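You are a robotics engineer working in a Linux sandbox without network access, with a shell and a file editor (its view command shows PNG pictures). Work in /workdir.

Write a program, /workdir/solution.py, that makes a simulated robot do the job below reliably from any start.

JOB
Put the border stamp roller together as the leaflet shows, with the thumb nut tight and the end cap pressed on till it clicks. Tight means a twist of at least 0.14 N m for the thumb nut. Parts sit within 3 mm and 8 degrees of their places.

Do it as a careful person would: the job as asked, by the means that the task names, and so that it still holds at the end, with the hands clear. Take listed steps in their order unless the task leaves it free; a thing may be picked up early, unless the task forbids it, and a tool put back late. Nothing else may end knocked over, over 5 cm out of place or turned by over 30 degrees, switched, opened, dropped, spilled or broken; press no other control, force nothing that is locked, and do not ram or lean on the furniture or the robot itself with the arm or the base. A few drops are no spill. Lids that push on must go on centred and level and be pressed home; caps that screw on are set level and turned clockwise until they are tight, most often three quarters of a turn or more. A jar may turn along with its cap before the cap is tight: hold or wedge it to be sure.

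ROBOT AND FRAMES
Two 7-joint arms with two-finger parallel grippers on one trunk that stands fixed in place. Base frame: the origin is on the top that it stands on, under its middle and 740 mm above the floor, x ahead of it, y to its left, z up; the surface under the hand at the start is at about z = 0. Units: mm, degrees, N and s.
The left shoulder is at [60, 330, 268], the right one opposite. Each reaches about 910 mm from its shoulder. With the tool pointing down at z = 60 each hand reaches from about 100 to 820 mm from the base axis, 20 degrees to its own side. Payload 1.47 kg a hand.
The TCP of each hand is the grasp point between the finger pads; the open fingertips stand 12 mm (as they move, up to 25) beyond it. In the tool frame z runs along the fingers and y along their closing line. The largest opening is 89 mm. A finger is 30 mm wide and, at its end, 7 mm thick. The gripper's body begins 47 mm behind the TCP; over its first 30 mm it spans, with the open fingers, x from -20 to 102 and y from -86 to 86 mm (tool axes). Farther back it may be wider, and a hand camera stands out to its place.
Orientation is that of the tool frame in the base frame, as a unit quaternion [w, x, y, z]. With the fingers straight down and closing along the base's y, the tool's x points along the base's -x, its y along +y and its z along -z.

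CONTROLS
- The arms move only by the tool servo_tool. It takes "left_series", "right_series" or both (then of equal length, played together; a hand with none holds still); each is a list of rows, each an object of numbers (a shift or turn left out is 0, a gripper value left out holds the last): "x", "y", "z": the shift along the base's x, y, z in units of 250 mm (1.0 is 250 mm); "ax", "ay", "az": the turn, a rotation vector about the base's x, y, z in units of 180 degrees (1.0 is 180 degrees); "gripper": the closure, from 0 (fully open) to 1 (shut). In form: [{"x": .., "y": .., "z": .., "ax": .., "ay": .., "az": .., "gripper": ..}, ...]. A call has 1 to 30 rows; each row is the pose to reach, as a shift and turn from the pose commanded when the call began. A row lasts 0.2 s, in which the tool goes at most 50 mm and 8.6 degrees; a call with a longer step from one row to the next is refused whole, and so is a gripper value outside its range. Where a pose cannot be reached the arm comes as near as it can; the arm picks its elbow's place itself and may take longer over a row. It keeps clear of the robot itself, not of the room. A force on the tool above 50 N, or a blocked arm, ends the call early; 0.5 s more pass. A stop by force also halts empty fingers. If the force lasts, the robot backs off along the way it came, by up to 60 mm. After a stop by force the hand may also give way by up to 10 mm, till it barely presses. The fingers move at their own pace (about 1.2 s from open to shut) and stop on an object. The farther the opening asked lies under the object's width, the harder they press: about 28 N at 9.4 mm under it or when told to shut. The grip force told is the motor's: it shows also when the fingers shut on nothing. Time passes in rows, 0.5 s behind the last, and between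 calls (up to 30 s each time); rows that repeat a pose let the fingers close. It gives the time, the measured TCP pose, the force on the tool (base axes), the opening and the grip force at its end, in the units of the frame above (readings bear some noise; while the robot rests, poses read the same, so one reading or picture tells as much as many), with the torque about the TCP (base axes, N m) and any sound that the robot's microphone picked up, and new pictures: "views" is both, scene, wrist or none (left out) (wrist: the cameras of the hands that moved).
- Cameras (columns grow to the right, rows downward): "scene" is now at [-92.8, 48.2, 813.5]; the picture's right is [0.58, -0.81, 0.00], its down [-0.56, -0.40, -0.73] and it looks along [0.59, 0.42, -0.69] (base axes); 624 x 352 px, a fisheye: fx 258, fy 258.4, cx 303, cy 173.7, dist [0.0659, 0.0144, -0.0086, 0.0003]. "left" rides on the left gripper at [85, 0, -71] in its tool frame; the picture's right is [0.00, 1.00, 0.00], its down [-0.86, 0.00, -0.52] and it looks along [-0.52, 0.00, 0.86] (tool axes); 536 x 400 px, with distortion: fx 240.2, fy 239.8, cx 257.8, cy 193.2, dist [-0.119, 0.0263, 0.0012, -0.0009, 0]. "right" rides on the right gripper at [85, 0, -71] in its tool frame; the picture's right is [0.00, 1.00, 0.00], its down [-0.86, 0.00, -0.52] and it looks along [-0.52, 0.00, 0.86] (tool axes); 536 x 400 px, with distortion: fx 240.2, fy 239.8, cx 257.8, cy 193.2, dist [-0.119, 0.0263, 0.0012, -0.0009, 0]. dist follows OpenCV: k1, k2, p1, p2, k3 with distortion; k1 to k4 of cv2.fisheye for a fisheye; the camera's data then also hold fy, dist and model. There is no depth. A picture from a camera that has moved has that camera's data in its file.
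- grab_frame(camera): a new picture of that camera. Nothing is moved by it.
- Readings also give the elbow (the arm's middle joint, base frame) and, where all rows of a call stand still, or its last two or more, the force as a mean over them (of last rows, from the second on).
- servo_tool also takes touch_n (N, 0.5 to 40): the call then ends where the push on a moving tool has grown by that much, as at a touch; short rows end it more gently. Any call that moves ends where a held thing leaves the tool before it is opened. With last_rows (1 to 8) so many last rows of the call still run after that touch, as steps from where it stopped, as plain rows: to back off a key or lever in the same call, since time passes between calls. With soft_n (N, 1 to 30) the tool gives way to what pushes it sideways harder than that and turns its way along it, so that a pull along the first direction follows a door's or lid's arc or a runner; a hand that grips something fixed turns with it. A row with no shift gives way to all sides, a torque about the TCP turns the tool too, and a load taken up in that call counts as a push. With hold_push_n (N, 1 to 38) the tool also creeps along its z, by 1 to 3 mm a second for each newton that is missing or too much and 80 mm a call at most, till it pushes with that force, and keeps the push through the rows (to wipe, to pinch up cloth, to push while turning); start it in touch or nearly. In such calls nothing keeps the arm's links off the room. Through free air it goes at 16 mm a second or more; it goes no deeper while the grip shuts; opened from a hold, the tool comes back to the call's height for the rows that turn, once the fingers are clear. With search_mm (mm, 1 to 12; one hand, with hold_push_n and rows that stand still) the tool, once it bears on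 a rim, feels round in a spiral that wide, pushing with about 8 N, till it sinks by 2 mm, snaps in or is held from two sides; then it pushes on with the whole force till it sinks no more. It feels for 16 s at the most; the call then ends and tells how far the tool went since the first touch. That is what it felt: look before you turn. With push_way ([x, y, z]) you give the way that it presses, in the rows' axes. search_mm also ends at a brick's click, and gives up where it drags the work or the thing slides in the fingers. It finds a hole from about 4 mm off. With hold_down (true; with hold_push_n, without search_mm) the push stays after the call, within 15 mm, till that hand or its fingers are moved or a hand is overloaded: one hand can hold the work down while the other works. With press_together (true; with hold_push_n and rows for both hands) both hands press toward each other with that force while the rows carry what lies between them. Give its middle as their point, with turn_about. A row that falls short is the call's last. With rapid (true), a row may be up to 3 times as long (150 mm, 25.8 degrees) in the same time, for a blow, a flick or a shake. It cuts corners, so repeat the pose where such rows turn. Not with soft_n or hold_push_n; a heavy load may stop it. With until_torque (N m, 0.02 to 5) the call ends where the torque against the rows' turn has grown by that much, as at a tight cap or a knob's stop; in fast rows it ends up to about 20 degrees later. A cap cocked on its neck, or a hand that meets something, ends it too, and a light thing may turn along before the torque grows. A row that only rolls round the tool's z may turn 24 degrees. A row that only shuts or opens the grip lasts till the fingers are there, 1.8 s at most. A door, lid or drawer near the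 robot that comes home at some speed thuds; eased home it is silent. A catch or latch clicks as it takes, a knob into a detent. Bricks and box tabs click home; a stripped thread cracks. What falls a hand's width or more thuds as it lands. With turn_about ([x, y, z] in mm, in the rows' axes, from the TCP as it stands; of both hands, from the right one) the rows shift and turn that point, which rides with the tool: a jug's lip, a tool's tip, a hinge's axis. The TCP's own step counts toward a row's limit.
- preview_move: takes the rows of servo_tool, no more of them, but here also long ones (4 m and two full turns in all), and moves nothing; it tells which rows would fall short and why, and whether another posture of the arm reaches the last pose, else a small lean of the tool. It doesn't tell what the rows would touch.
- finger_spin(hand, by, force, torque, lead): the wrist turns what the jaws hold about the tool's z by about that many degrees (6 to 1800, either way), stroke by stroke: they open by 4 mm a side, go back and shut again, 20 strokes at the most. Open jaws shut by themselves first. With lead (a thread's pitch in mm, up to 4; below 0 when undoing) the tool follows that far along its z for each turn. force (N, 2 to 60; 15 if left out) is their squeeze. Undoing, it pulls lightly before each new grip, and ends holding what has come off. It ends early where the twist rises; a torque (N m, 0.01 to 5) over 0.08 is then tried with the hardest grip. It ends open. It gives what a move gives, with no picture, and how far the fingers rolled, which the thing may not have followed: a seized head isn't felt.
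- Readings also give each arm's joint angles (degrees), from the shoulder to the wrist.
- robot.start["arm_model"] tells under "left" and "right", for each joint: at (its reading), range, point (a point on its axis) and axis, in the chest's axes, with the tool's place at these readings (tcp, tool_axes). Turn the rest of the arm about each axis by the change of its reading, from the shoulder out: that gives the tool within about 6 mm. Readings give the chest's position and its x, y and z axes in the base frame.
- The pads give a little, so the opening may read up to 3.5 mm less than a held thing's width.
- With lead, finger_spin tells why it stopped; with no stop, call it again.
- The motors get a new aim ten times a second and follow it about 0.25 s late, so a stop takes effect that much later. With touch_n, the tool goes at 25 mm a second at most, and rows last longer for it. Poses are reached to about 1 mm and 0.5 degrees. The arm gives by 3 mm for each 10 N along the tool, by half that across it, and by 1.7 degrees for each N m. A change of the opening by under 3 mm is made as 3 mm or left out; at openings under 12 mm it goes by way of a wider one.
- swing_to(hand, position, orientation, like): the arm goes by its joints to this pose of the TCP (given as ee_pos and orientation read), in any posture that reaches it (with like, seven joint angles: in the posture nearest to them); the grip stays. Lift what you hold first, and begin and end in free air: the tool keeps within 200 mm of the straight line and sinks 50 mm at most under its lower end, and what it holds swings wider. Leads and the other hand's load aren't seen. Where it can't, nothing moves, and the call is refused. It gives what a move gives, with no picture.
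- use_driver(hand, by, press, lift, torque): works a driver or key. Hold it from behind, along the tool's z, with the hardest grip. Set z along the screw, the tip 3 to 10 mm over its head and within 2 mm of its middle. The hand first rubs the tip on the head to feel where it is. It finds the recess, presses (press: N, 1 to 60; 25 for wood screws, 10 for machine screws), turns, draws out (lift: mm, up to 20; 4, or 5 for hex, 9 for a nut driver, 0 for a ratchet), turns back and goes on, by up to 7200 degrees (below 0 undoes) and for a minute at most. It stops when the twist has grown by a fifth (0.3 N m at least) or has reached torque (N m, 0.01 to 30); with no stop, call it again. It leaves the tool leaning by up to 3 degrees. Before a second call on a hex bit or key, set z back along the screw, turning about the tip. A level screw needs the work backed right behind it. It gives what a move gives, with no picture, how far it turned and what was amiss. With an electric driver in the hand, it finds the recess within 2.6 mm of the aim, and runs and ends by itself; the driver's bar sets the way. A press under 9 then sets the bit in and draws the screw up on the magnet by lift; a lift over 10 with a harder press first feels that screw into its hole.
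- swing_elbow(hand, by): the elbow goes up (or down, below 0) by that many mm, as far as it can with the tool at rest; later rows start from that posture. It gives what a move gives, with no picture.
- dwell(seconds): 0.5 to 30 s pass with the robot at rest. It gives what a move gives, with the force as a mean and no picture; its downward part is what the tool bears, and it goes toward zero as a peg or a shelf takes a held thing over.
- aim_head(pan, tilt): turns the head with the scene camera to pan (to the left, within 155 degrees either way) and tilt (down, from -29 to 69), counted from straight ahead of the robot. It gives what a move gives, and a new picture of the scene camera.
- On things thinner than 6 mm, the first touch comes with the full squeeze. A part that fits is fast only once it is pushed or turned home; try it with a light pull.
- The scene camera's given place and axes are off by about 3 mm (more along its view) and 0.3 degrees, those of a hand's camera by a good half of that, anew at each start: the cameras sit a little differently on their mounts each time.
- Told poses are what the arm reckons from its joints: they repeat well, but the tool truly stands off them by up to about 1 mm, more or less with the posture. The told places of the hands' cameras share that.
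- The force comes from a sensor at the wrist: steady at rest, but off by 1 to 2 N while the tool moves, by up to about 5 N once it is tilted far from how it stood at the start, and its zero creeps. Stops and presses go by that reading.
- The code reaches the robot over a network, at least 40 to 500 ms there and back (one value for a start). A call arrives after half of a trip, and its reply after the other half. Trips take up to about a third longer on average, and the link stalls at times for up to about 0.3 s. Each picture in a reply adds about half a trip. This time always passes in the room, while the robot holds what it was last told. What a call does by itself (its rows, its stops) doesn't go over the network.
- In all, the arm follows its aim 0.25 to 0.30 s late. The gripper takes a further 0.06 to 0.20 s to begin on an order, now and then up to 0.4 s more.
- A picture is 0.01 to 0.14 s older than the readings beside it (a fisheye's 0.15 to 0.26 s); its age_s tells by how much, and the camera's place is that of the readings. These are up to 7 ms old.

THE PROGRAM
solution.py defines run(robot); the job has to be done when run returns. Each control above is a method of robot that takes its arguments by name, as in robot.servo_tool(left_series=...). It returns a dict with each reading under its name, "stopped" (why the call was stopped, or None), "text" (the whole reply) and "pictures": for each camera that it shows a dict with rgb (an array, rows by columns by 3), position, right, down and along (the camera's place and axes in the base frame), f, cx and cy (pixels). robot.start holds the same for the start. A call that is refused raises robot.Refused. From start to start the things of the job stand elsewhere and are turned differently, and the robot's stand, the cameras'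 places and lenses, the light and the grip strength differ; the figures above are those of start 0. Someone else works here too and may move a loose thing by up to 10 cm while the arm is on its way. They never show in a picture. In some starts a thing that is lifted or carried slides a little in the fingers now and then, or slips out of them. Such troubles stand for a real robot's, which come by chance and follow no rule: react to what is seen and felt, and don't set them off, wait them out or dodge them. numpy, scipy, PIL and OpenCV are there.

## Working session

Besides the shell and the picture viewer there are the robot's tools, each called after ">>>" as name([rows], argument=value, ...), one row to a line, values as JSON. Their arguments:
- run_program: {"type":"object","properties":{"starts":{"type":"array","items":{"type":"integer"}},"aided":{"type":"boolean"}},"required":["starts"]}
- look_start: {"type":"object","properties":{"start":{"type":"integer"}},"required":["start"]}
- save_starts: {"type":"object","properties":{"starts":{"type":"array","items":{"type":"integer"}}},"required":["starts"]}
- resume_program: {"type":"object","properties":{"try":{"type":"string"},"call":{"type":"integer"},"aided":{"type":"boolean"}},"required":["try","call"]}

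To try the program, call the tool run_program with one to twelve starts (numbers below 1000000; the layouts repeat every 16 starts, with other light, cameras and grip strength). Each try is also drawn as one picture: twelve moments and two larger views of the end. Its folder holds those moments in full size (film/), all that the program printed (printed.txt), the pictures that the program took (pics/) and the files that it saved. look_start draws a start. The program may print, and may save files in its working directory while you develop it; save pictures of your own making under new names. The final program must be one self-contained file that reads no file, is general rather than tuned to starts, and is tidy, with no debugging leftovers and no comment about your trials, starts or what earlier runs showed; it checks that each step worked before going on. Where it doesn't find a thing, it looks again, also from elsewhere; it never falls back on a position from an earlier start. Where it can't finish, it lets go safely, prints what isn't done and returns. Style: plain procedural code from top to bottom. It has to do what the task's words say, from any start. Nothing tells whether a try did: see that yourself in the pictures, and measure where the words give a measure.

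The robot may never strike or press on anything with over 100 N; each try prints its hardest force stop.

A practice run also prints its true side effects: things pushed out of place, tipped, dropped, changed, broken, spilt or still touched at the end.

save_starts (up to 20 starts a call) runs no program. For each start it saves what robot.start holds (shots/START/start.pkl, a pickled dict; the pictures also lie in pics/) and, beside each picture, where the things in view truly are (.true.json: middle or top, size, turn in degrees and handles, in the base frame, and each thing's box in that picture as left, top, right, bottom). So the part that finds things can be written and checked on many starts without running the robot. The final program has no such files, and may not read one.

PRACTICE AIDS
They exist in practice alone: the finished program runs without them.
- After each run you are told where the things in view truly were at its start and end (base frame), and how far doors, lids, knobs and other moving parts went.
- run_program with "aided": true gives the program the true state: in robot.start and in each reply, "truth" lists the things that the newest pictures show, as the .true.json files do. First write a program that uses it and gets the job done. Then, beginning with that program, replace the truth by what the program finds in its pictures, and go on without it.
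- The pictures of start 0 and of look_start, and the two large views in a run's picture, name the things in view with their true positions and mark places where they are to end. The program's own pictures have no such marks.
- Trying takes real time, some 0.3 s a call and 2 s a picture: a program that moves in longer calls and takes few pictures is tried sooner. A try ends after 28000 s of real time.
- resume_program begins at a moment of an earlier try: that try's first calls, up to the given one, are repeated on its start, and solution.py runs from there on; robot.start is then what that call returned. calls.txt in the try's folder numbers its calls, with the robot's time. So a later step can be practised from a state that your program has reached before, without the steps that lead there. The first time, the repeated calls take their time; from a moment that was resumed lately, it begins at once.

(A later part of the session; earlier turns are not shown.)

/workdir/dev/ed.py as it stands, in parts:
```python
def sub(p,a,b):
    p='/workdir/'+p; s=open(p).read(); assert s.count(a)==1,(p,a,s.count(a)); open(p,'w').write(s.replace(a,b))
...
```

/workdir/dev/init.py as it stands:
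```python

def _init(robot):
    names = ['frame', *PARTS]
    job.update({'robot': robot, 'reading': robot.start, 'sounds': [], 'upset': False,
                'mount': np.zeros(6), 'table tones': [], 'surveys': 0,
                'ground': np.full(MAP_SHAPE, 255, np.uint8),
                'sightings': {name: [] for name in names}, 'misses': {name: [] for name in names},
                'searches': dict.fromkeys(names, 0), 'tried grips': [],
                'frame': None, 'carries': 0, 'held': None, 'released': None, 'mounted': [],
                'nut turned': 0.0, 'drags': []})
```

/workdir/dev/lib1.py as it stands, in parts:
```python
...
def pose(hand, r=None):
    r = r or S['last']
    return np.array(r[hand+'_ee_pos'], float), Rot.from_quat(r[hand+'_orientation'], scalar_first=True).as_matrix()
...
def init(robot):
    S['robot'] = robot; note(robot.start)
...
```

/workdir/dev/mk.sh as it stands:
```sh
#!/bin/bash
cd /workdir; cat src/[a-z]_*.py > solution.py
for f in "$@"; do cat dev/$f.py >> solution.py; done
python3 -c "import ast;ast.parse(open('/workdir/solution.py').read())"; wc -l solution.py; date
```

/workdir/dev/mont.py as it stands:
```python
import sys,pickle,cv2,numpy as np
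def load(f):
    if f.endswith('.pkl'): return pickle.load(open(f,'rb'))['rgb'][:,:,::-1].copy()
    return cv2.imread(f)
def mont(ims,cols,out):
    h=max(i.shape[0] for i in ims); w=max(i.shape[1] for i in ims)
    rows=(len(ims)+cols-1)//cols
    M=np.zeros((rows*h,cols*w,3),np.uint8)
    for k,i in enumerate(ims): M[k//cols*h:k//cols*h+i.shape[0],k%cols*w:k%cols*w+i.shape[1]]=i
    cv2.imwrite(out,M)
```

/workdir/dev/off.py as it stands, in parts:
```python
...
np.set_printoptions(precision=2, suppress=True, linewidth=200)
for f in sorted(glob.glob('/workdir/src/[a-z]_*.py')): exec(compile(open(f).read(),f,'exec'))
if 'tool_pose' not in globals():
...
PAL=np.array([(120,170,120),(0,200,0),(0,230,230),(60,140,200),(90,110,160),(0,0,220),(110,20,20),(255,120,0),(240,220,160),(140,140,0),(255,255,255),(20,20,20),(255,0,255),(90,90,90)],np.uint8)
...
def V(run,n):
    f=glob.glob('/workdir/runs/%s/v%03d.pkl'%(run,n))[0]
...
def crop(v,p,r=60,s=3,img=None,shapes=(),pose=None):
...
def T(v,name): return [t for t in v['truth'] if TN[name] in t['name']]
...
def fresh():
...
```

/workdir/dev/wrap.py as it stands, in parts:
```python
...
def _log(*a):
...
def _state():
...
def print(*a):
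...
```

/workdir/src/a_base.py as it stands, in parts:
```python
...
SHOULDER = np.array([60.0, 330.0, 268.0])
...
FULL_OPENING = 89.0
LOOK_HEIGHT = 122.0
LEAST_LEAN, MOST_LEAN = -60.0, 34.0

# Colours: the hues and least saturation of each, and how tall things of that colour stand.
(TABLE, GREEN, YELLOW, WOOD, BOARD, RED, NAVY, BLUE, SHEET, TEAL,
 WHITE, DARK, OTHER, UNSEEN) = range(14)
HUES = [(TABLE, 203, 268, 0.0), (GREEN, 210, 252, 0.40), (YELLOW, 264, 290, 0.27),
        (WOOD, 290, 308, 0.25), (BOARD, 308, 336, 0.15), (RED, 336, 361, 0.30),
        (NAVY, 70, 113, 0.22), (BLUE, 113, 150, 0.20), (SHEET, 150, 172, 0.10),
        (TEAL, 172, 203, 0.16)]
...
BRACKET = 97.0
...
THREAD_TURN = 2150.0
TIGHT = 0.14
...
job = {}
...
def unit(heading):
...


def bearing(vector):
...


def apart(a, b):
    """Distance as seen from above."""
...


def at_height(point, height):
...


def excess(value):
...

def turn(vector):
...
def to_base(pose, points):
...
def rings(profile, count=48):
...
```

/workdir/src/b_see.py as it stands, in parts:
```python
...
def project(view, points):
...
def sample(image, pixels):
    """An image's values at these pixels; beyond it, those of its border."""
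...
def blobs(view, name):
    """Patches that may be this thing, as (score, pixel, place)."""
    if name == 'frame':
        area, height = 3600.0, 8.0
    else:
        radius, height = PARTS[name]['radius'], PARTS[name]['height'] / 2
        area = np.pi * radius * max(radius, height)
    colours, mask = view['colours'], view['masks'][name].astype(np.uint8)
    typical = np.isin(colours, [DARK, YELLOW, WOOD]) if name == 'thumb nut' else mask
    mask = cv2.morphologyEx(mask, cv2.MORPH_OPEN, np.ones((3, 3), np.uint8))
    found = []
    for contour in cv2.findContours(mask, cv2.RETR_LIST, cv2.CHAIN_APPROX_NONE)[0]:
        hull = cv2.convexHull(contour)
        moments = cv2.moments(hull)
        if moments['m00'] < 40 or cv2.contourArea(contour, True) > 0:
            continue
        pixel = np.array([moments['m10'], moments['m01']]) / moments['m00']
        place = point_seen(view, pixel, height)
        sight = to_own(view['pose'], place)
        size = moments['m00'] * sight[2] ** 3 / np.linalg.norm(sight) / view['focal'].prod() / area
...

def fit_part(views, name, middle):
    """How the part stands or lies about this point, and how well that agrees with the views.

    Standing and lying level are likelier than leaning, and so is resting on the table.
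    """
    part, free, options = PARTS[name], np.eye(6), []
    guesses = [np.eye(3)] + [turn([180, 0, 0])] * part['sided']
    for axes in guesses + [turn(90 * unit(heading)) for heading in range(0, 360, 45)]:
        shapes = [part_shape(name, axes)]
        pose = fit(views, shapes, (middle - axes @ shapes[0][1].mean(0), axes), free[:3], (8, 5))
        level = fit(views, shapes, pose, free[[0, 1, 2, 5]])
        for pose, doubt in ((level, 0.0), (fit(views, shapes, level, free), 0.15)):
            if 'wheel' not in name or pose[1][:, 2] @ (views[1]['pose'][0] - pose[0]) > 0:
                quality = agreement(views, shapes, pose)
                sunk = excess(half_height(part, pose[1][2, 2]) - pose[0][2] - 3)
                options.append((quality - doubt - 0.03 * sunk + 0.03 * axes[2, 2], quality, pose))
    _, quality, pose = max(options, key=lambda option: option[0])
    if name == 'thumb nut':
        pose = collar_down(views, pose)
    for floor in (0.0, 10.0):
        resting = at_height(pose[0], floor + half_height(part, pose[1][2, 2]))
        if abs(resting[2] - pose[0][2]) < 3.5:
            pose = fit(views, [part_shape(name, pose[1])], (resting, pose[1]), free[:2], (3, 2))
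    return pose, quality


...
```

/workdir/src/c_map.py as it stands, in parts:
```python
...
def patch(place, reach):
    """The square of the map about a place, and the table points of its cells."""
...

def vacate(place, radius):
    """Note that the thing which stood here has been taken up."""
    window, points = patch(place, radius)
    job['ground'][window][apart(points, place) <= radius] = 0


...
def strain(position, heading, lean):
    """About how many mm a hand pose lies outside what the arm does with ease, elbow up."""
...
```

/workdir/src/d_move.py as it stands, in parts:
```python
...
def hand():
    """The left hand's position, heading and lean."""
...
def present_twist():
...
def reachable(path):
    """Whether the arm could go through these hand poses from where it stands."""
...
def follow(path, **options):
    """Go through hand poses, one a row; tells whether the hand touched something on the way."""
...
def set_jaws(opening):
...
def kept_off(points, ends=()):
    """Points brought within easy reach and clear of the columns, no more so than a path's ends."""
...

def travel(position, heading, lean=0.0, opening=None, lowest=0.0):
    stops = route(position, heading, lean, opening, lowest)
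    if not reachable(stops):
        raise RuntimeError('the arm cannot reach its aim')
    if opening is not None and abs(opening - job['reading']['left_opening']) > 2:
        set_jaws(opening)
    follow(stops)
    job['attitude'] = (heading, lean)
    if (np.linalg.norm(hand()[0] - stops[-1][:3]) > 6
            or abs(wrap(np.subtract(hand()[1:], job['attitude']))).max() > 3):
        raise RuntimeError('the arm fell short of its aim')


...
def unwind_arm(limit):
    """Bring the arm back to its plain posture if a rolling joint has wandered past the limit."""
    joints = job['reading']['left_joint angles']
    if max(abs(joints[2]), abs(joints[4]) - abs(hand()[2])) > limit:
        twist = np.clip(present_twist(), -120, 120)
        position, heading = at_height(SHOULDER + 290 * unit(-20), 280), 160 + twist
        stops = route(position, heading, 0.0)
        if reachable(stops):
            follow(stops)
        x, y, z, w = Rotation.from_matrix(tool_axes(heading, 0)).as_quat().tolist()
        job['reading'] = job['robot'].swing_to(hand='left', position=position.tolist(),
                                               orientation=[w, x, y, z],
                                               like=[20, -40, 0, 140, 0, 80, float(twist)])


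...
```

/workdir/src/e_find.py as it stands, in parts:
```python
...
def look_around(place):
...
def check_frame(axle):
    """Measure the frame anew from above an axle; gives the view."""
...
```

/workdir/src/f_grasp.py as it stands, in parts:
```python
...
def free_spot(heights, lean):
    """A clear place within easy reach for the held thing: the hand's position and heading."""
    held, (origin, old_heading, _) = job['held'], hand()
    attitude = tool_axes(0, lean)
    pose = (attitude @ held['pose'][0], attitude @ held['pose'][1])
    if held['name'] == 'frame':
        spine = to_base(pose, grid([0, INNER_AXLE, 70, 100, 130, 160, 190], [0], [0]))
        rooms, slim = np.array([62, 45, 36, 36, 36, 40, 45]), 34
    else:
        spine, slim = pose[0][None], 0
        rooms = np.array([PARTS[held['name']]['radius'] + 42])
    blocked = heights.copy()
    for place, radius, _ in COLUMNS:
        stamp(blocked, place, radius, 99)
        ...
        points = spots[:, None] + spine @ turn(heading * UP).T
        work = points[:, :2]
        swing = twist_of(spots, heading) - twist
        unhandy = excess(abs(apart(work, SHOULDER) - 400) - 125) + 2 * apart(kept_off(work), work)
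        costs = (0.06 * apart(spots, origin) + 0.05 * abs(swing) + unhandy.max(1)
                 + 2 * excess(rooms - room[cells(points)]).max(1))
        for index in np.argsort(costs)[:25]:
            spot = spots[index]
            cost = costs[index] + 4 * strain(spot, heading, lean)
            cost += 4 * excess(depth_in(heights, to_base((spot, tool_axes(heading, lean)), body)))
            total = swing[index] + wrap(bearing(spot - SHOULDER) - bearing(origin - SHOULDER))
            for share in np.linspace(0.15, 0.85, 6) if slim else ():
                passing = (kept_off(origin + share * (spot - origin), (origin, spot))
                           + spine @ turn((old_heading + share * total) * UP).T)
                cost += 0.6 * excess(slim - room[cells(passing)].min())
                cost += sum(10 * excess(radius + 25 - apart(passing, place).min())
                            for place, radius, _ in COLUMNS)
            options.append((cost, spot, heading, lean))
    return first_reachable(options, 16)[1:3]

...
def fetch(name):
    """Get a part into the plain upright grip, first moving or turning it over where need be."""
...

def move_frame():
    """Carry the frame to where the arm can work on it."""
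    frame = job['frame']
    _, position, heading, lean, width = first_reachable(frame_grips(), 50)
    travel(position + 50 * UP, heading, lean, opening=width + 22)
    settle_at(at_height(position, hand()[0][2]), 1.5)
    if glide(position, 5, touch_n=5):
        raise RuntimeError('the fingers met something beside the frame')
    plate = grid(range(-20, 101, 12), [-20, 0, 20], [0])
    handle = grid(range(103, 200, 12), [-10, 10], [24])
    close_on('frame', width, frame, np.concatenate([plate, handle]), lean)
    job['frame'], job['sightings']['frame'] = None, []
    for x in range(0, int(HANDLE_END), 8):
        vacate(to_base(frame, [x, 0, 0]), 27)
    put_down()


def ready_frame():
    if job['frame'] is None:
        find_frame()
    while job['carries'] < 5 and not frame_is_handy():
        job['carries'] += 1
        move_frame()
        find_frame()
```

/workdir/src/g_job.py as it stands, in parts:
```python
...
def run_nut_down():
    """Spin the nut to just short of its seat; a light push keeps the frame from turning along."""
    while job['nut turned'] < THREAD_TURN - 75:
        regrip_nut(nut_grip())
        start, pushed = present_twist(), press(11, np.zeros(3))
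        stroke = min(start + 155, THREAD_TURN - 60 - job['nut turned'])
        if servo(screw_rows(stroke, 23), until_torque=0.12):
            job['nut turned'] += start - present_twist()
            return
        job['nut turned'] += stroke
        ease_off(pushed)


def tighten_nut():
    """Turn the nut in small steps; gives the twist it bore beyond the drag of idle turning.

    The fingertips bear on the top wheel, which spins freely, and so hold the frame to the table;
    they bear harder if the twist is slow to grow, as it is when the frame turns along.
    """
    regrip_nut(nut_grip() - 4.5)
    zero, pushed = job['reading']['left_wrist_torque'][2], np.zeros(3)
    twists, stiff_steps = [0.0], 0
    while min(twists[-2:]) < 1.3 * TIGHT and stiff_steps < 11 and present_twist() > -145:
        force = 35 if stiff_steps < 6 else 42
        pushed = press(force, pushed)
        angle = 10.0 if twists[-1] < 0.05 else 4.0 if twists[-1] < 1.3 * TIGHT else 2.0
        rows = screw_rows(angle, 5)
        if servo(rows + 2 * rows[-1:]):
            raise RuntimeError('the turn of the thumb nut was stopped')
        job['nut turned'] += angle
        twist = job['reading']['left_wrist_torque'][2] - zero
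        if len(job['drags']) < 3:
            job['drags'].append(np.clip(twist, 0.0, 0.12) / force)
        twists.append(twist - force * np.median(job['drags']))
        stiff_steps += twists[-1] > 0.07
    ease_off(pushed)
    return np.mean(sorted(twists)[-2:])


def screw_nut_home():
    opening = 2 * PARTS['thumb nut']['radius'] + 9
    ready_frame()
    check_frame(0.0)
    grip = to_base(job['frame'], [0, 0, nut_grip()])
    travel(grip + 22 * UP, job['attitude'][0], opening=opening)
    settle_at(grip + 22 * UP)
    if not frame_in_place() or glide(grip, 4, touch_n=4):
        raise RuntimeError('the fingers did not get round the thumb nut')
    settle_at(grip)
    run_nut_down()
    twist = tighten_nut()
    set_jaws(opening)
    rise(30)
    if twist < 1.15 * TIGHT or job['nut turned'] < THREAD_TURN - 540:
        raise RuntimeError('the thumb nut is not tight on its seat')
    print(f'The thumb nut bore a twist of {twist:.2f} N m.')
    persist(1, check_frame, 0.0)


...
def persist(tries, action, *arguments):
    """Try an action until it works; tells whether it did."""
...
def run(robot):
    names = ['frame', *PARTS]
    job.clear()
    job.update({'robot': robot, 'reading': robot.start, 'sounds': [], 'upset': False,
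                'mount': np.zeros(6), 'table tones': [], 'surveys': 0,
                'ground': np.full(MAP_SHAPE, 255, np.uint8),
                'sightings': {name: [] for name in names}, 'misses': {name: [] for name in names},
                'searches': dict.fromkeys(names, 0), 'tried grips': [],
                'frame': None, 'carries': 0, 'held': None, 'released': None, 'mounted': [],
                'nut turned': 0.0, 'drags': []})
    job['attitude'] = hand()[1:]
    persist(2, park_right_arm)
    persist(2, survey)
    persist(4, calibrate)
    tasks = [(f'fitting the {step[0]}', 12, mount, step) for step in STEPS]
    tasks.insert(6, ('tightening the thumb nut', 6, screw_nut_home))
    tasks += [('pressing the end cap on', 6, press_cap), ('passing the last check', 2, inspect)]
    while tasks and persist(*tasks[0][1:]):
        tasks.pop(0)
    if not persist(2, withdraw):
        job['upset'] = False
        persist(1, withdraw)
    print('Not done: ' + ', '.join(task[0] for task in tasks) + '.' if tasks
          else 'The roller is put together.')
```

View /tmp/m.png

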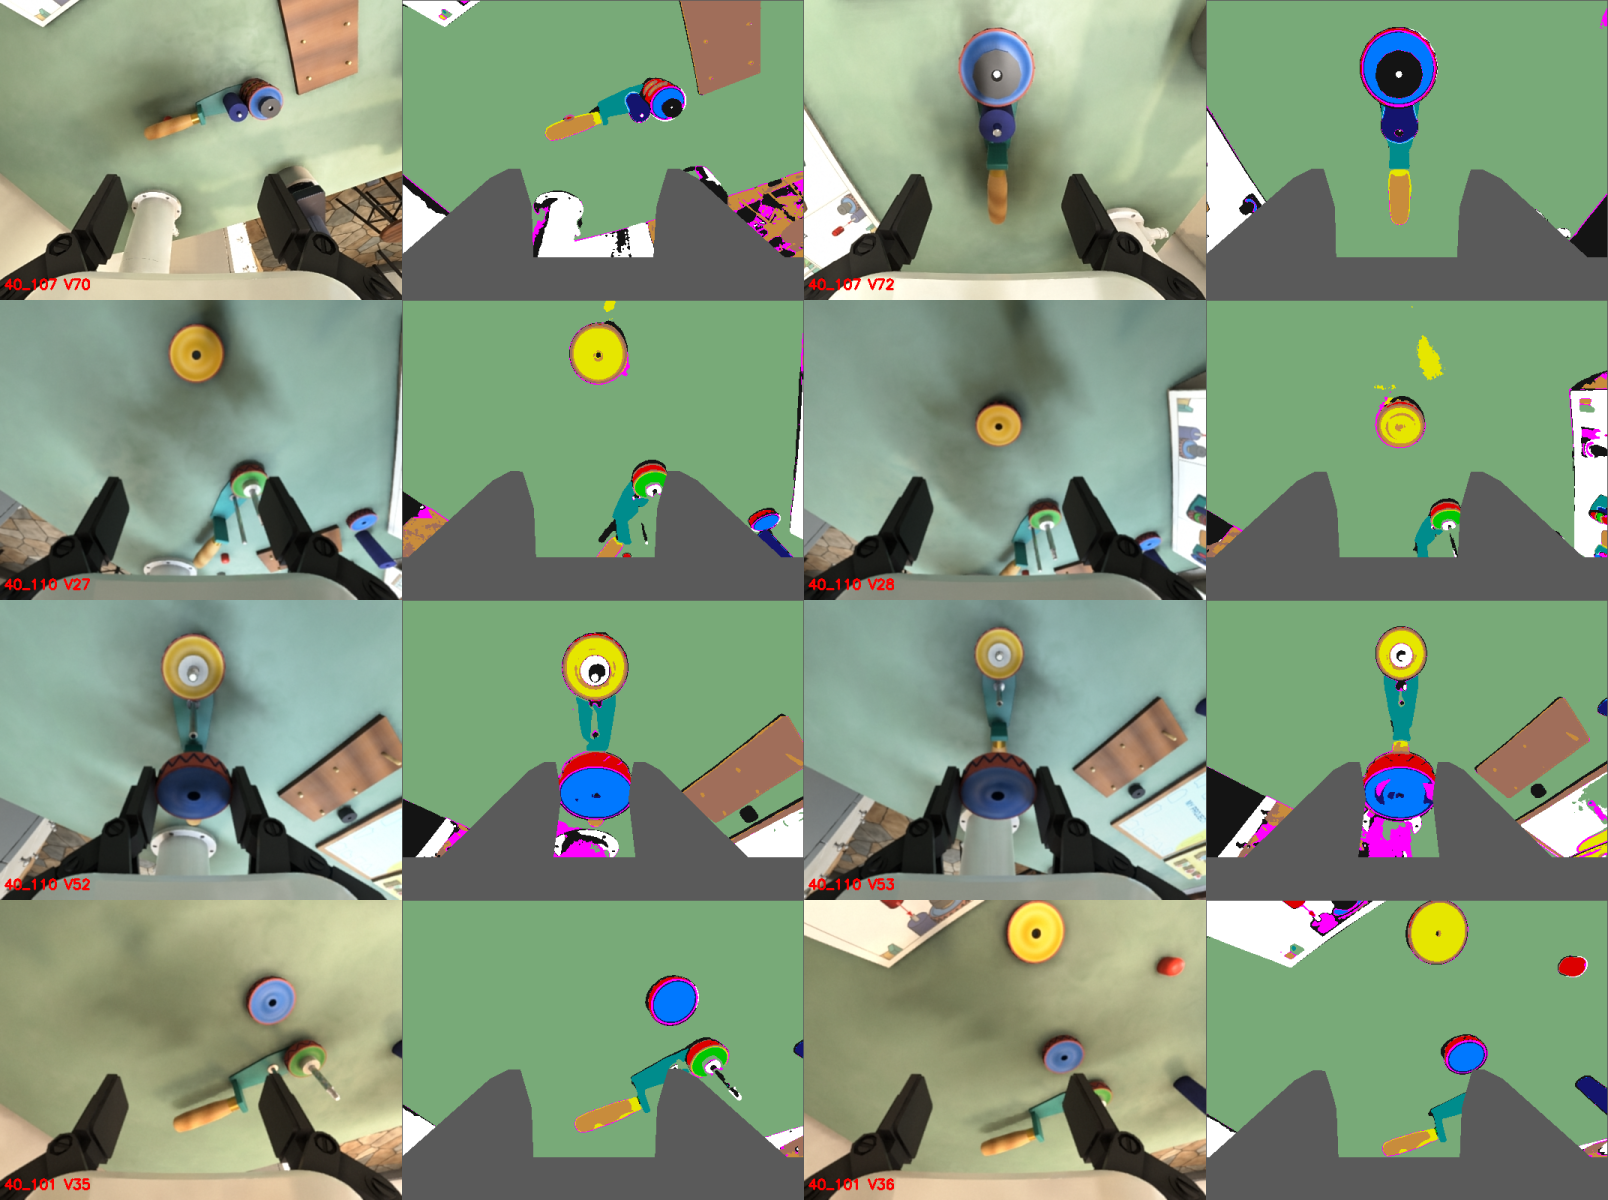

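```bash
cd /workdir/dev && cat > h1.py <<'E'
exec(open('off.py').read())
fresh()
def hues(rgb):
    logs = np.log(cv2.GaussianBlur(rgb.astype(np.float32), (0, 0), 0.8) + 12)
    red, blue = logs[..., 0] - logs[..., 1], logs[..., 2] - logs[..., 1]
    tones = np.array(job['table tones']); red = red - np.median(tones[:, 0]) - 0.11; blue = blue - np.median(tones[:, 1]) - 0.14
    return np.degrees(np.arctan2(blue, red)) % 360, np.hypot(red, blue)
cases=[]
for f in sorted(glob.glob('/workdir/runs/0[2-4]*/log.txt')):
    run=f.split('/')[-2]
    for l in open(f):
        m=re.search(r'fit_part \(\(V(\d+) V(\d+)\) ([a-z ]+) \[([^\]]+)\]\).*R<[^>]*>\) ([\d.]+)\)',l)
        if m: cases.append((run,int(m[1]),int(m[2]),m[3],np.array(m[4].split(),float),float(m[5])))
pickle.dump(cases,open('cases.pkl','wb'))
done=set()
for run,a,b,name,mid,q in cases:
    if name!='yellow wheel' or run in done: continue
    try: v=V(run,a)
    except Exception: continue
    done.add(run); h,s=hues(v['rgb'])
    o=[]
    for r in (12,18,21,22.5,25.5,27):
        o.append(np.median(sample(h,project(v,mid+rings([(r,0)])))))
    print(run,q,np.median(np.array(job['table tones']),0),np.array(o).round(), np.median(sample(s,project(v,mid+rings([(18,0)])))).round(2))
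E
python3 h1.py; python3 - <<'E'
import pickle,collections,numpy as np
c=pickle.load(open('/workdir/dev/cases.pkl','rb')); d=collections.defaultdict(list)
for x in c: d[x[3]].append(x[5])
for k,v in d.items(): print(k,len(v),np.sort(v)[:6],np.median(v))
E
```

```text
024_start3 0.86 [-0.06 -0.2   5.  ] [278. 279. 279. 282. 315. 243.] 1.06
024_start72 0.96 [-0.14 -0.15  4.83] [281. 281. 282. 286. 319. 244.] 1.14
024_start73 0.78 [-0.08 -0.15  5.11] [271. 270. 271. 274. 307. 246.] 0.59
024_start74 0.91 [-0.07 -0.21  5.1 ] [276. 276. 276. 283. 308. 233.] 0.91
024_start77 0.66 [-0.03 -0.25  4.94] [279. 280. 280. 283. 307. 263.] 1.11
025_start75 0.73 [-0.12 -0.16  5.22] [272. 272. 272. 274. 309. 232.] 0.48
025_start78 0.94 [-0.13 -0.16  4.97] [282. 283. 283. 286. 317. 253.] 1.2
025_start80 0.85 [-0.05 -0.17  5.11] [274. 274. 274. 280. 313. 246.] 0.86
025_start81 0.96 [-0.13 -0.17  4.95] [279. 279. 279. 284. 310. 246.] 1.11
025_start82 0.97 [-0.06 -0.2   5.05] [276. 277. 277. 279. 313. 238.] 0.92
025_start83 0.84 [-0.1  -0.16  5.01] [277. 278. 278. 280. 307. 233.] 0.97
025_start85 0.71 [-0.02 -0.22  5.02] [281. 282. 282. 287. 313. 262.] 1.27
025_start86 0.87 [-0.05 -0.22  4.99] [276. 276. 276. 280. 312. 243.] 0.8
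025_start89 0.96 [-0.1  -0.15  4.88] [277. 277. 277. 282. 316. 245.] 0.95
025_start90 0.84 [-0.07 -0.22  5.05] [278. 278. 278. 282. 312. 236.] 0.95
025_start93 0.95 [-0.09 -0.22  5.  ] [279. 279. 280. 285. 312. 259.] 1.08
025_start95 0.9 [-0.04 -0.17  5.07] [274. 274. 274. 276. 320. 235.] 0.77
039_start2003 0.93 [-0.12 -0.16  5.14] [275. 275. 275. 278. 314. 256.] 0.74
040_start100 0.7 [-0.06 -0.22  5.15] [274. 272. 273. 279. 307. 251.] 0.86
040_start101 0.68 [-0.02 -0.25  5.25] [278. 279. 280. 284. 311. 257.] 1.14
040_start102 0.98 [-0.11 -0.15  5.18] [278. 279. 279. 284. 307. 238.] 1.03
040_start103 0.94 [-0.08 -0.16  5.03] [276. 276. 276. 279. 316. 242.] 0.96
040_start104 0.9 [-0.1  -0.14  4.94] [273. 273. 273. 275. 314. 247.] 0.66
040_start105 0.94 [-0.03 -0.23  5.07] [269. 268. 268. 270. 315. 247.] 0.69
040_start106 0.93 [-0.09 -0.19  4.99] [277. 277. 277. 283. 317. 234.] 0.91
040_start107 0.9 [-0.08 -0.19  5.14] [268. 267. 267. 267. 313. 240.] 0.54
040_start108 0.94 [-0.05 -0.18  5.11] [274. 274. 272. 277. 311. 236.] 0.64
040_start109 0.95 [-0.11 -0.15  5.  ] [282. 282. 282. 287. 313. 249.] 1.13
040_start110 0.32 [-0.19 -0.06  5.05] [285. 286. 285. 292. 313. 274.] 1.12
040_start111 0.88 [-0.12 -0.07  4.89] [283. 284. 283. 287. 316. 258.] 1.1
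green wheel 53 [0.88 0.89 0.9  0.91 0.92 0.93] 0.96
spacer 72 [0.81 0.83 0.83 0.84 0.84 0.85] 0.96
yellow wheel 47 [0.32 0.64 0.66 0.68 0.68 0.69] 0.91
blue wheel 36 [0.89 0.9  0.91 0.91 0.91 0.92] 0.97
thumb nut 72 [0.71 0.71 0.72 0.73 0.73 0.74] 0.84
ink roller 34 [0.84 0.94 0.97 0.97 0.98 0.99] 1.0
end cap 105 [0.82 0.87 0.91 0.94 0.94 0.94] 0.99
```

```bash
cd /workdir/dev && cat > h2.py <<'E'
exec(open('off.py').read())
from multiprocessing import Pool
cases=[c for c in pickle.load(open('cases.pkl','rb')) if c[3]=='yellow wheel']
def f(th):
    fresh(); HUES[2]=(YELLOW,264,th,0.27); HUES[3]=(WOOD,th,308,0.25); Q=[];E=[];S=[]
    for run,a,b,name,mid,q in cases:
        vs=[V(run,a),V(run,b)]; p,q=fit_part(vs,name,mid); t=T(vs[1],name); Q.append(q)
        if t: E.append(apart(p[0],t[0]['centre']))
    for run in sorted({c[0] for c in cases}):
        good=bad=0
        for n in range(1,9):
            v=V(run,n); t=T(v,'yellow wheel')
            for s,_,pl in blobs(v,'yellow wheel'):
                s-=np.linalg.norm(pl-v['pose'][0])/2500
                if not -20<pl[0]<680: continue
                if t and apart(pl,t[0]['centre'])<30: good=max(good,s)
                else: bad=max(bad,s)
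        S.append((good,bad))
    S=np.array(S)
    return th,np.sort(Q)[:8],np.median(Q),np.percentile(E,[50,90,100]),np.sort(S[:,0])[:5],np.sort(S[:,1])[-5:],np.sort(S[:,0]-S[:,1])[:5]
for r in Pool(3).map(f,(290,294,298)): print(*r)
E
time python3 h2.py; nproc
```

```text
290 [0.3  0.62 0.67 0.68 0.68 0.68 0.69 0.7 ] 0.9100192657041377 [0.78 2.06 3.44] [0.44 0.68 0.69 0.71 0.71] [0.24 0.31 0.39 0.49 0.55] [-0.11  0.19  0.34  0.41  0.44]
294 [0.69 0.69 0.7  0.71 0.72 0.73 0.74 0.75] 0.913004072411242 [0.75 2.07 3.44] [0.47 0.75 0.75 0.75 0.75] [0.34 0.36 0.39 0.49 0.53] [-0.06  0.26  0.37  0.39  0.44]
298 [0.7  0.72 0.72 0.72 0.72 0.72 0.73 0.77] 0.923999382261645 [0.79 2.07 3.43] [0.48 0.75 0.76 0.76 0.76] [0.49 0.5  0.52 0.6  0.74] [0.01 0.11 0.23 0.29 0.3 ]
2
real	0m35.892s
user	1m8.620s
sys	0m2.203s
```

```bash
cd /workdir/dev && cat > h3.py <<'E'
exec(open('off.py').read())
fresh()
cases=[c for c in pickle.load(open('cases.pkl','rb')) if c[3]=='end cap']
def hole(view, middle):
    red = cv2.GaussianBlur(view['tones'][..., 0] + 2 * view['tones'].mean(2), (0, 0), 0.7) + 30
    darkness = 1 - red / cv2.morphologyEx(red, cv2.MORPH_CLOSE, np.ones((11, 11), np.uint8))
    spokes = rings([(np.cos(a), np.sin(a)) for a in np.radians(np.arange(-5, 91, 5))], 72)
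    sight = view['pose'][0] - middle
    spokes = spokes[spokes @ sight > 0.45 * np.linalg.norm(sight)]
    d = sample(darkness, project(view, middle + 9 * spokes))
    w = excess(d - 0.7*d.max())
    s = w @ spokes
    return d.max(), s/ (np.linalg.norm(s)+1e-9)
up=[]
for run,a,b,name,mid,q in cases:
    vs=[V(run,a),V(run,b)]; t=T(vs[1],name) or T(vs[0],name)
    h=[hole(v,mid) for v in vs]
    if t and t[0].get('tilt',0)<5: up.append(max(x[0] for x in h)); continue
    print(run,a,[(t[0]['yaw'],t[0].get('tilt'))] if t else '',['%.2f t%.0f@%.0f'%(d,np.degrees(np.arccos(-s[2])),bearing(-s)) for d,s in h])
print(len(up),np.sort(up)[-10:])
E
python3 h3.py | awk 'NR<12 || NR%6==0 || /start109|^[0-9]+ \[/' | cut -c1-150
```

```text
040_start101 94 [(123.0, 90)] ['0.00 t164@91', '0.50 t99@-145']
040_start101 97 [(121.0, 90)] ['0.01 t161@143', '0.44 t98@-148']
040_start101 100 [(122.0, 90)] ['0.01 t149@-132', '0.46 t99@-148']
040_start101 103 [(122.0, 90)] ['0.01 t152@-118', '0.43 t98@-147']
040_start101 106 [(122.0, 90)] ['0.02 t115@-135', '0.54 t98@-145']
040_start101 109 [(123.0, 90)] ['0.01 t115@-160', '0.53 t98@-145']
040_start101 116 [(124.0, 90)] ['0.01 t170@153', '0.46 t99@-146']
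040_start101 119 [(124.0, 90)] ['0.01 t174@-22', '0.45 t97@-147']
040_start101 122 [(111.0, 90)] ['0.05 t115@-170', '0.44 t100@-158']
040_start101 126 [(111.0, 90)] ['0.01 t173@-113', '0.45 t98@-158']
040_start101 129 [(112.0, 90)] ['0.01 t154@-116', '0.44 t97@-158']
040_start101 132 [(113.0, 90)] ['0.02 t115@-152', '0.51 t99@-155']
040_start101 158 [(119.0, 90)] ['0.01 t162@-126', '0.53 t98@-152']
040_start101 180 [(110.0, 90)] ['0.01 t158@-174', '0.42 t99@-157']
040_start101 203 [(116.0, 90)] ['0.01 t154@-118', '0.51 t95@-154']
040_start101 226 [(122.0, 90)] ['0.01 t153@-135', '0.50 t100@-147']
040_start101 249 [(112.0, 90)] ['0.01 t152@-136', '0.39 t99@-157']
040_start101 273 [(118.0, 90)] ['0.01 t122@-155', '0.46 t98@-150']
040_start101 294 [(109.0, 90)] ['0.02 t115@-160', '0.46 t99@-161']
040_start101 317 [(114.0, 90)] ['0.02 t115@-171', '0.47 t98@-156']
040_start101 339 [(119.0, 90)] ['0.01 t174@-86', '0.53 t99@-149']
040_start109 90 [(167.0, 131)] ['0.53 t141@37', '0.31 t146@34']
040_start109 96 [(167.0, 131)] ['0.53 t145@43', '0.61 t143@51']
040_start109 99 [(-168.0, 180)] ['0.57 t177@47', '0.71 t174@64']
040_start109 111  ['0.44 t175@24', '0.84 t172@138']
040_start109 121 [(-87.0, 180)] ['0.48 t177@43', '0.82 t173@144']
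040_start109 131  ['0.51 t176@31', '0.83 t172@142']
040_start109 141  ['0.50 t176@51', '0.84 t170@152']
040_start109 151 [(-89.0, 180)] ['0.50 t176@31', '0.80 t172@144']
040_start109 161 [(-96.0, 180)] ['0.49 t178@29', '0.83 t174@140']
040_start109 171 [(-99.0, 180)] ['0.50 t175@41', '0.83 t170@144']
040_start109 181 [(-98.0, 180)] ['0.47 t175@45', '0.82 t174@144']
040_start109 191 [(-99.0, 180)] ['0.50 t176@39', '0.81 t174@136']
25 [0.03 0.03 0.06 0.1  0.14 0.14 0.17 0.17 0.2  0.21]
```

```bash
cd /workdir/dev && awk '/TEST DROP of the thumb/{f=1} f' ../runs/040_start106/log.txt | grep -v "recover\|===" | cut -c1-190 | head -12; N=$(awk '/TEST DROP of the thumb/{f=1} f' ../runs/040_start106/log.txt | grep -o "(V[0-9]*" | head -1 | tr -d '(V'); python3 - <<E
exec(open('off.py').read())
fresh(); ims=[];lab=[]
for n in range($N-1,$N+16):
    v=V('040_start106',n); p=np.array([317,154,13.]); u=project(v,p)
    print(n,[(round(s,2),pl.round()) for s,_,pl in blobs(v,'thumb nut') if apart(pl,p)<30])
    if 40<u[0]<500 and 20<u[1]<280 and len(ims)<6: ims.append(crop(v,p,44,3)); lab.append(crop(v,p,44,3,PAL[v['colours']]))
mont(ims+lab,len(ims),'/tmp/m.png')
E
```

```text
 314.8 #235 PRINT Setback: TEST DROP of the thumb nut. ([313.5 79.9 121.7] 87.08 0.16) F[0.0 0.4 -0.8] Tz0.00 w42.0 J[0, -17, 46, 149, 17, 45, -62]
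 322.7 #243   fit_frame (V55 ([313.5 79.8 0.0] R<x87.2 t0@0>))  -> (([313.5 79.6 0.0] R<x87.2 t0@0>) 0.95)  T[318, 168, 40] y-93 t0ax[313.3 79.1] 
 325.1 #246   fit_frame (V56 ([313.5 79.6 0.0] R<x87.2 t0@0>))  -> (([313.3 79.8 0.0] R<x87.2 t0@0>) 0.94)  T[318, 168, 40] y-93 t0ax[313.3 79.1] 
 325.1 #246 is_mounted ((thumb nut 0.00 77.00 75.00))  -> False  T[317, 154, 13] y-165 t180 
 346.7 #264 survey ()  -> None   
 354.6 #270 PRINT Setback: the thumb nut is not plain to see where it was expected. ([328.4 209.0 122.3] -143.75 -0.36) F[0.1 0.3 -1.0] Tz0.00 w88.8 J[-38, -52, 63, 156, 51, 65, 21]
 358.6 #274   ! swing_to [] [19, -38, 1, 141, 1, 76, 60]
 368.4 #280   fit_frame (V66 ([313.3 79.8 0.0] R<x87.2 t0@0>))  -> (([313.3 79.7 0.0] R<x87.1 t0@0>) 0.95)  T[318, 168, 40] y-93 t0ax[313.3 79.1] 
 370.8 #283   fit_frame (V67 ([313.3 79.7 0.0] R<x87.1 t0@0>))  -> (([313.4 79.7 0.0] R<x87.1 t0@0>) 0.94)  T[318, 168, 40] y-93 t0ax[313.3 79.1] 
 370.8 #283 is_mounted ((thumb nut 0.00 77.00 75.00))  -> False  T[317, 154, 13] y-165 t180 
 390.9 #301 survey ()  -> None   
 397.7 #307 PRINT Setback: the thumb nut is not plain to see where it was expected. ([318.1 157.1 121.5] 76.19 0.11) F[0.1 0.7 -1.2] Tz-0.02 w88.8 J[55, -24, -22, 157, -13, 45, -60]
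54 []
55 []
56 []
57 [(np.float64(0.31), array([317., 156.,   8.]))]
58 []
59 []
60 []
61 []
62 []
63 []
64 []
65 [(np.float64(0.31), array([318., 152.,   9.]))]
66 []
67 []
68 []
69 []
70 []
```

View /tmp/m.png

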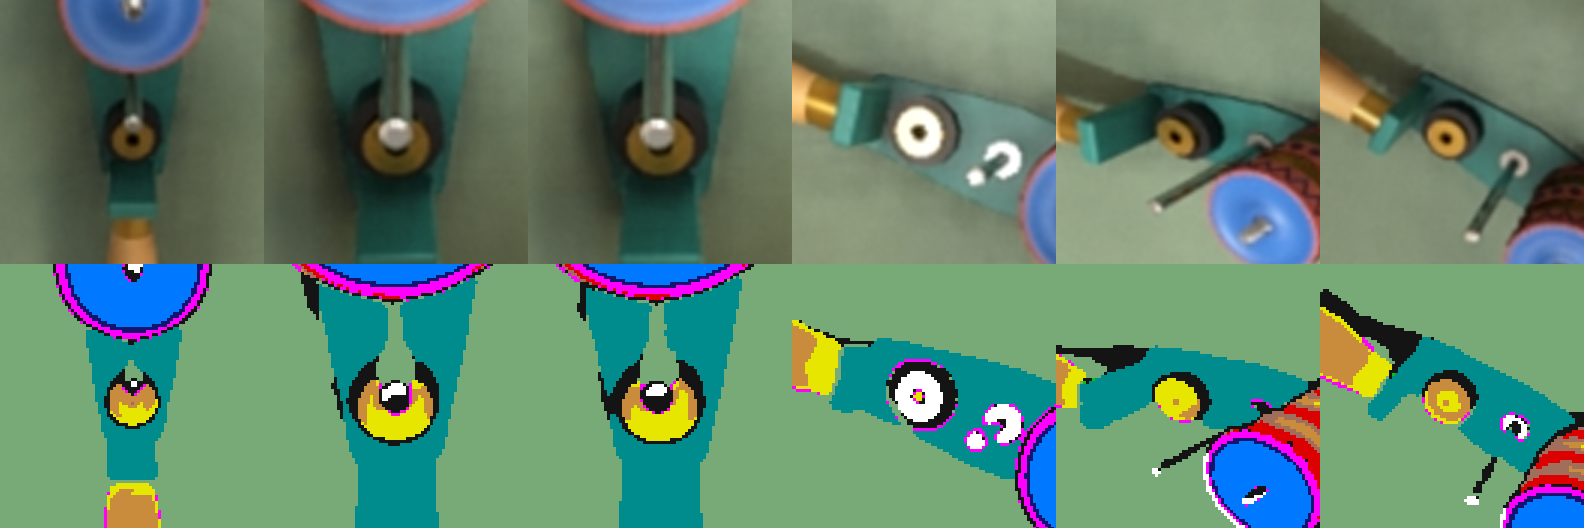

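```bash
cd /workdir && cp -r src src_bak_041 && cat > /tmp/e.py <<'E'
exec(open('dev/ed.py').read())
sub('src/a_base.py',"(YELLOW, 264, 290, 0.27),\n        (WOOD, 290, 308, 0.25)","(YELLOW, 264, 295, 0.27),\n        (WOOD, 295, 308, 0.25)")
sub('src/a_base.py',"LEAST_LEAN, MOST_LEAN = -60.0, 34.0\n","LEAST_LEAN, MOST_LEAN = -60.0, 34.0\nELBOW_BERTH = 160.0\n")
# nut collar
sub('src/b_see.py',"""    typical = np.isin(colours, [DARK, YELLOW, WOOD]) if name == 'thumb nut' else mask
""","""    typical = np.isin(colours, [DARK, YELLOW, WOOD]) if name == 'thumb nut' else mask
    if name == 'thumb nut':
        mask |= typical & cv2.morphologyEx(mask, cv2.MORPH_CLOSE, np.ones((21, 21), np.uint8))
""")
# cap hole
sub('src/b_see.py',"def fit_part(views, name, middle):",'''def upturned_hole(views, middle):
    """The way from the end cap's middle to its dark hole; None unless that faces upward."""
    spokes = rings([(np.cos(a), np.sin(a)) for a in np.radians([30, 40, 50, 60, 90])], 72)
    darkness = 0.0
    for view in views:
        red = cv2.GaussianBlur(view['tones'][..., 0] + 2 * view['tones'].mean(2), (0, 0), 0.7) + 30
        pit = 1 - red / cv2.morphologyEx(red, cv2.MORPH_CLOSE, np.ones((11, 11), np.uint8))
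        darkness += sample(cv2.blur(pit, (3, 3)), project(view, middle + 9 * spokes))
    return spokes[np.argmax(darkness)] if darkness.max() > 0.25 * len(views) else None


def attitudes(views, name, middle):
    """The ways in which a part may stand or lie about this point."""
    hole = upturned_hole(views, middle) if name == 'end cap' else None
    if hole is not None:
        return [turn(np.degrees(np.arccos(-hole[2])) * unit(bearing(hole) - 90))]
    standing = [np.eye(3)] + [turn([180, 0, 0])] * (name == 'thumb nut')
    return standing + [turn(90 * unit(heading)) for heading in range(0, 360, 45)]


def fit_part(views, name, middle):''')
sub('src/b_see.py',"""    guesses = [np.eye(3)] + [turn([180, 0, 0])] * part['sided']
    for axes in guesses + [turn(90 * unit(heading)) for heading in range(0, 360, 45)]:
""","""    for axes in attitudes(views, name, middle):
""")
# elbow
sub('src/d_move.py',"def travel(position,",'''def elbow_room():
    """How much farther the elbow may stand out to the left, where there may be a wall."""
    return max(SHOULDER[1] + ELBOW_BERTH, hand()[0][1]) - job['reading']['left_elbow'][1]


def cruise(stops):
    """Follow a route in stretches, lifting the elbow where it has drifted out to the left."""
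    while stops:
        count = int(max(elbow_room() / 8, 5))
        follow(stops[:count])
        stops = stops[count:]
        aside = (job['reading']['left_elbow'] - SHOULDER) @ unit(bearing(hand()[0] - SHOULDER) + 90)
        if elbow_room() < 35 and aside > 50:
            job['reading'] = job['robot'].swing_elbow(hand='left', by=float(aside ** 2 / 700))


def travel(position,''')
sub('src/d_move.py',"""        set_jaws(opening)
    follow(stops)""","""        set_jaws(opening)
    cruise(stops)""")
sub('src/d_move.py',"""        if reachable(stops):
            follow(stops)""","""        if reachable(stops):
            cruise(stops)""")
sub('src/g_job.py',"""        stroke = min(start + 155, THREAD_TURN - 60 - job['nut turned'])
""","""        stroke = min(start + 155, max(1.6 * elbow_room(), 120),
                     THREAD_TURN - 60 - job['nut turned'])
""")
sub('src/g_job.py',"""    while min(twists[-2:]) < 1.3 * TIGHT and stiff_steps < 11 and present_twist() > -145:
""","""    while (min(twists[-2:]) < 1.3 * TIGHT and stiff_steps < 11
           and present_twist() > (-145 if elbow_room() > -10 else 30)):
""")
# righting
sub('src/f_grasp.py','''    """A clear place within easy reach for the held thing: the hand's position and heading."""
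''','''    """A clear place within easy reach for the held thing: the hand's position and heading.

    A part that is put down lying is turned so that the next grip can stand it up.
    """
''')
sub('src/f_grasp.py',"""            cost = costs[index] + 4 * strain(spot, heading, lean)
""","""            cost = costs[index] + 4 * strain(spot, heading, lean)
            if abs(pose[1][2, 2]) < 0.7:
                cost += 4 * strain(spot, heading + bearing(-pose[1][:, 2]), MOST_LEAN)
""")
# uncover
sub('src/c_map.py','''def vacate(place, radius):
    """Note that the thing which stood here has been taken up."""
    window, points = patch(place, radius)
    job['ground'][window][apart(points, place) <= radius] = 0''','''def vacate(place, radius, left=0):
    """Note that the thing which stood here has been taken up, and how tall a rest may be left."""
    window, points = patch(place, radius)
    job['ground'][window][apart(points, place) <= radius] = left''')
sub('src/f_grasp.py','''def move_frame():
    """Carry the frame to where the arm can work on it."""''','''def move_frame(hidden=0):
    """Carry the frame to where the arm can work on it, and off what it may hide."""''')
sub('src/f_grasp.py',"vacate(to_base(frame, [x, 0, 0]), 27)","vacate(to_base(frame, [x, 0, 0]), 27, hidden)")
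sub('src/f_grasp.py',"def ready_frame():",'''def look_under_frame():
    """Set the frame aside, in case a part has rolled under its handle or against it."""
    check_frame(0.0)
    place = to_base(job['frame'], [BRACKET, 0, 0])
    move_frame(hidden=20)
    look_around(place)


def ready_frame():''')
sub('src/g_job.py',"""        ready_frame()
        fetch(name)
""","""        job['attempts'].append(step)
        if job['attempts'].count(step) == 7:
            look_under_frame()
        ready_frame()
        fetch(name)
""")
sub('src/g_job.py',"'nut turned': 0.0, 'drags': []})","'attempts': [], 'nut turned': 0.0, 'drags': []})")
sub('dev/init.py',"'nut turned': 0.0, 'drags': []})","'attempts': [], 'nut turned': 0.0, 'drags': []})\n    job['attitude'] = hand()[1:]")
E
python3 /tmp/e.py && cd dev && cat > h4.py <<'E'
exec(open('off.py').read())
fresh()
cases=[c for c in pickle.load(open('cases.pkl','rb')) if c[3]=='end cap']
n=0
for run,a,b,name,mid,q in cases:
    vs=[V(run,a),V(run,b)]; t=T(vs[1],name) or T(vs[0],name)
    h=upturned_hole(vs,mid)
    if h is None:
        n+=1
        if t and t[0].get('tilt',0)>100: print('MISSED',run,a)
        continue
    p,q=fit_part(vs,name,mid)
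    print(run,a,[(t[0]['centre'],t[0]['yaw'],t[0].get('tilt'))] if t else '',p[0],'t%.0f@%.0f'%(np.degrees(np.arccos(p[1][2,2].clip(-1,1))),bearing(p[1][:,2])),round(q,2))
print(n)
for r in (260,300,380,460,520):
    print(r,[(tw,round(strain(at_height(SHOULDER+r*unit(-20),32),160+tw,32)),round(strain(at_height(SHOULDER+r*unit(-20),32),160+tw,-58))) for tw in (0,45,90,120,130,140,150,160,170,180)])
E
python3 h4.py; cat > h5.py <<'E'
import sys
src=open('off.py').read().replace('/workdir/src/','/workdir/%s/'%sys.argv[1]); exec(src)
fresh(); S=[]
for run in sorted({c[0] for c in pickle.load(open('cases.pkl','rb'))}):
    good=bad=0
    for n in range(1,9):
        try: v=V(run,n)
        except Exception: continue
        t=T(v,'thumb nut')
        for s,_,pl in blobs(v,'thumb nut'):
            s-=np.linalg.norm(pl-v['pose'][0])/2500
            if not -20<pl[0]<680: continue
            if t and apart(pl,t[0]['centre'])<30: good=max(good,s)
            else: bad=max(bad,s)
    S.append((good,bad))
S=np.array(S); print(np.sort(S[:,0])[:6],np.sort(S[:,1])[-6:],np.sort(S[:,0]-S[:,1])[:6])
p=np.array([317,154,13.]); print([[round(float(s),2) for s,_,pl in blobs(V('040_start106',n),'thumb nut') if apart(pl,p)<30] for n in range(54,76)])
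E
python3 h5.py src_bak_041 & python3 h5.py src > /tmp/new.txt; wait; cat /tmp/new.txt
```

```text
040_start109 90 [([420.0, 461.0, 9.0], 167.0, 131)] [421.04 459.71   7.19] t140@43 0.99
040_start109 96 [([420.0, 461.0, 9.0], 167.0, 131)] [420.96 460.61   8.03] t140@47 0.99
040_start109 99 [([408.0, 435.0, 9.0], -168.0, 180)] [409.1  434.81   9.  ] t180@-179 0.97
040_start109 111  [310.   624.54   9.  ] t180@-176 0.95
040_start109 121 [([310.0, 640.0, 9.0], -87.0, 180)] [310.46 639.37   9.  ] t180@178 0.95
040_start109 131  [310.64 639.94   9.  ] t180@-180 0.95
040_start109 141  [310.22 639.94   9.  ] t180@-177 0.95
040_start109 151 [([310.0, 640.0, 9.0], -89.0, 180)] [310.7  639.62   9.  ] t180@180 0.95
040_start109 161 [([310.0, 641.0, 9.0], -96.0, 180)] [310.69 640.07   9.  ] t180@-177 0.97
040_start109 171 [([310.0, 640.0, 9.0], -99.0, 180)] [310.63 639.72   9.  ] t180@179 0.91
040_start109 181 [([309.0, 641.0, 9.0], -98.0, 180)] [310.35 640.68   9.  ] t180@-180 0.97
040_start109 191 [([310.0, 641.0, 9.0], -99.0, 180)] [310.58 640.99   9.  ] t180@-178 0.96
93
260 [(0, 0, 225), (45, 0, 48), (90, 0, 4), (120, 0, 7), (130, 0, 10), (140, 4, 15), (150, 25, 22), (160, 41, 29), (170, 50, 36), (180, 53, 44)]
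300 [(0, 0, 144), (45, 0, 39), (90, 0, 0), (120, 0, 0), (130, 0, 4), (140, 5, 10), (150, 26, 17), (160, 42, 26), (170, 51, 35), (180, 53, 44)]
380 [(0, 0, 84), (45, 0, 17), (90, 0, 0), (120, 0, 0), (130, 0, 0), (140, 5, 0), (150, 27, 7), (160, 46, 18), (170, 56, 31), (180, 58, 44)]
460 [(0, 0, 80), (45, 0, 8), (90, 0, 0), (120, 0, 0), (130, 0, 0), (140, 3, 0), (150, 26, 0), (160, 49, 8), (170, 65, 31), (180, 99, 53)]
520 [(0, 0, 76), (45, 0, 2), (90, 0, 0), (120, 0, 0), (130, 0, 3), (140, 2, 25), (150, 22, 43), (160, 44, 57), (170, 61, 84), (180, 74, 113)]
[0.67 0.72 0.76 0.78 0.79 0.79] [0.66 0.68 0.69 0.7  0.71 0.71] [0.04 0.08 0.12 0.14 0.14 0.14]
[[], [], [], [0.31], [], [], [], [], [], [], [], [0.31], [], [], [], [], [], [], [], [], [0.38], []]
[0.76 0.78 0.79 0.79 0.8  0.8 ] [0.66 0.68 0.69 0.7  0.71 0.71] [0.08 0.12 0.14 0.14 0.14 0.15]
[[0.64], [0.42], [0.47], [0.31], [], [0.43], [0.28], [], [], [], [0.23], [0.31], [0.44], [0.45], [0.69], [], [], [0.62], [], [], [0.38], [0.61]]
```

```bash
cd /workdir && cat dev/exp2.py; cp dev/exp2.py dev/exp_old.py; cat > dev/exp2.py <<'E'

def _alt(robot):
    _init(robot)
    persist(2, park_right_arm); persist(2, survey)
    rng = np.random.default_rng(1)
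    sv = globals()['servo']; top = [0]
    def s2(rows, **kw):
        r = sv(rows, **kw); top[0] = max(top[0], job['reading']['left_elbow'][1]); _log('   rows', len(rows), 'elbow', np.array(job['reading']['left_elbow'])); return r
    globals()['servo'] = s2
    for k in range(22):
        b = rng.uniform(-65, 0); r = rng.uniform(235, 300); tw = rng.uniform(80, 150) * (1 if k % 2 == 0 else -1)
        p = kept_off(at_height(SHOULDER + r * unit(b), rng.choice([122, 122, 240])))
        try:
            unwind_arm(70)
            travel(p, bearing(p - SHOULDER) + 180 + tw, opening=FULL_OPENING, lowest=75)
        except RuntimeError as e: print('ERR', e)
        _log('at', b, r, tw, 'top', top[0], 'err', hand()[0] - p, _state()); top[0] = 0
E
dev/mk.sh wrap init exp2
```

```text
def _alt(robot):
    _init(robot)
    job['reading'] = robot.dwell(seconds=0.5); job['attitude'] = (hand()[1], 0.0)
    job['mounted'] = STEPS[:7]
    park_right_arm(); _pr(job['reading']['right_joint angles']); survey(); find_frame(); check_frame(0.0)
    stamp(job['ground'], (250, -100), 130, 20)
    global vacate, travel
    vacate = lambda *a: None
    tr = travel
    def travel(*a, **k):
        tr(*a, **k); take_view(); _pr(_state()[:60], _tr('frame'))
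    move_frame(); find_frame()
1724 solution.py
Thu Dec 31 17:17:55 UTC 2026
```

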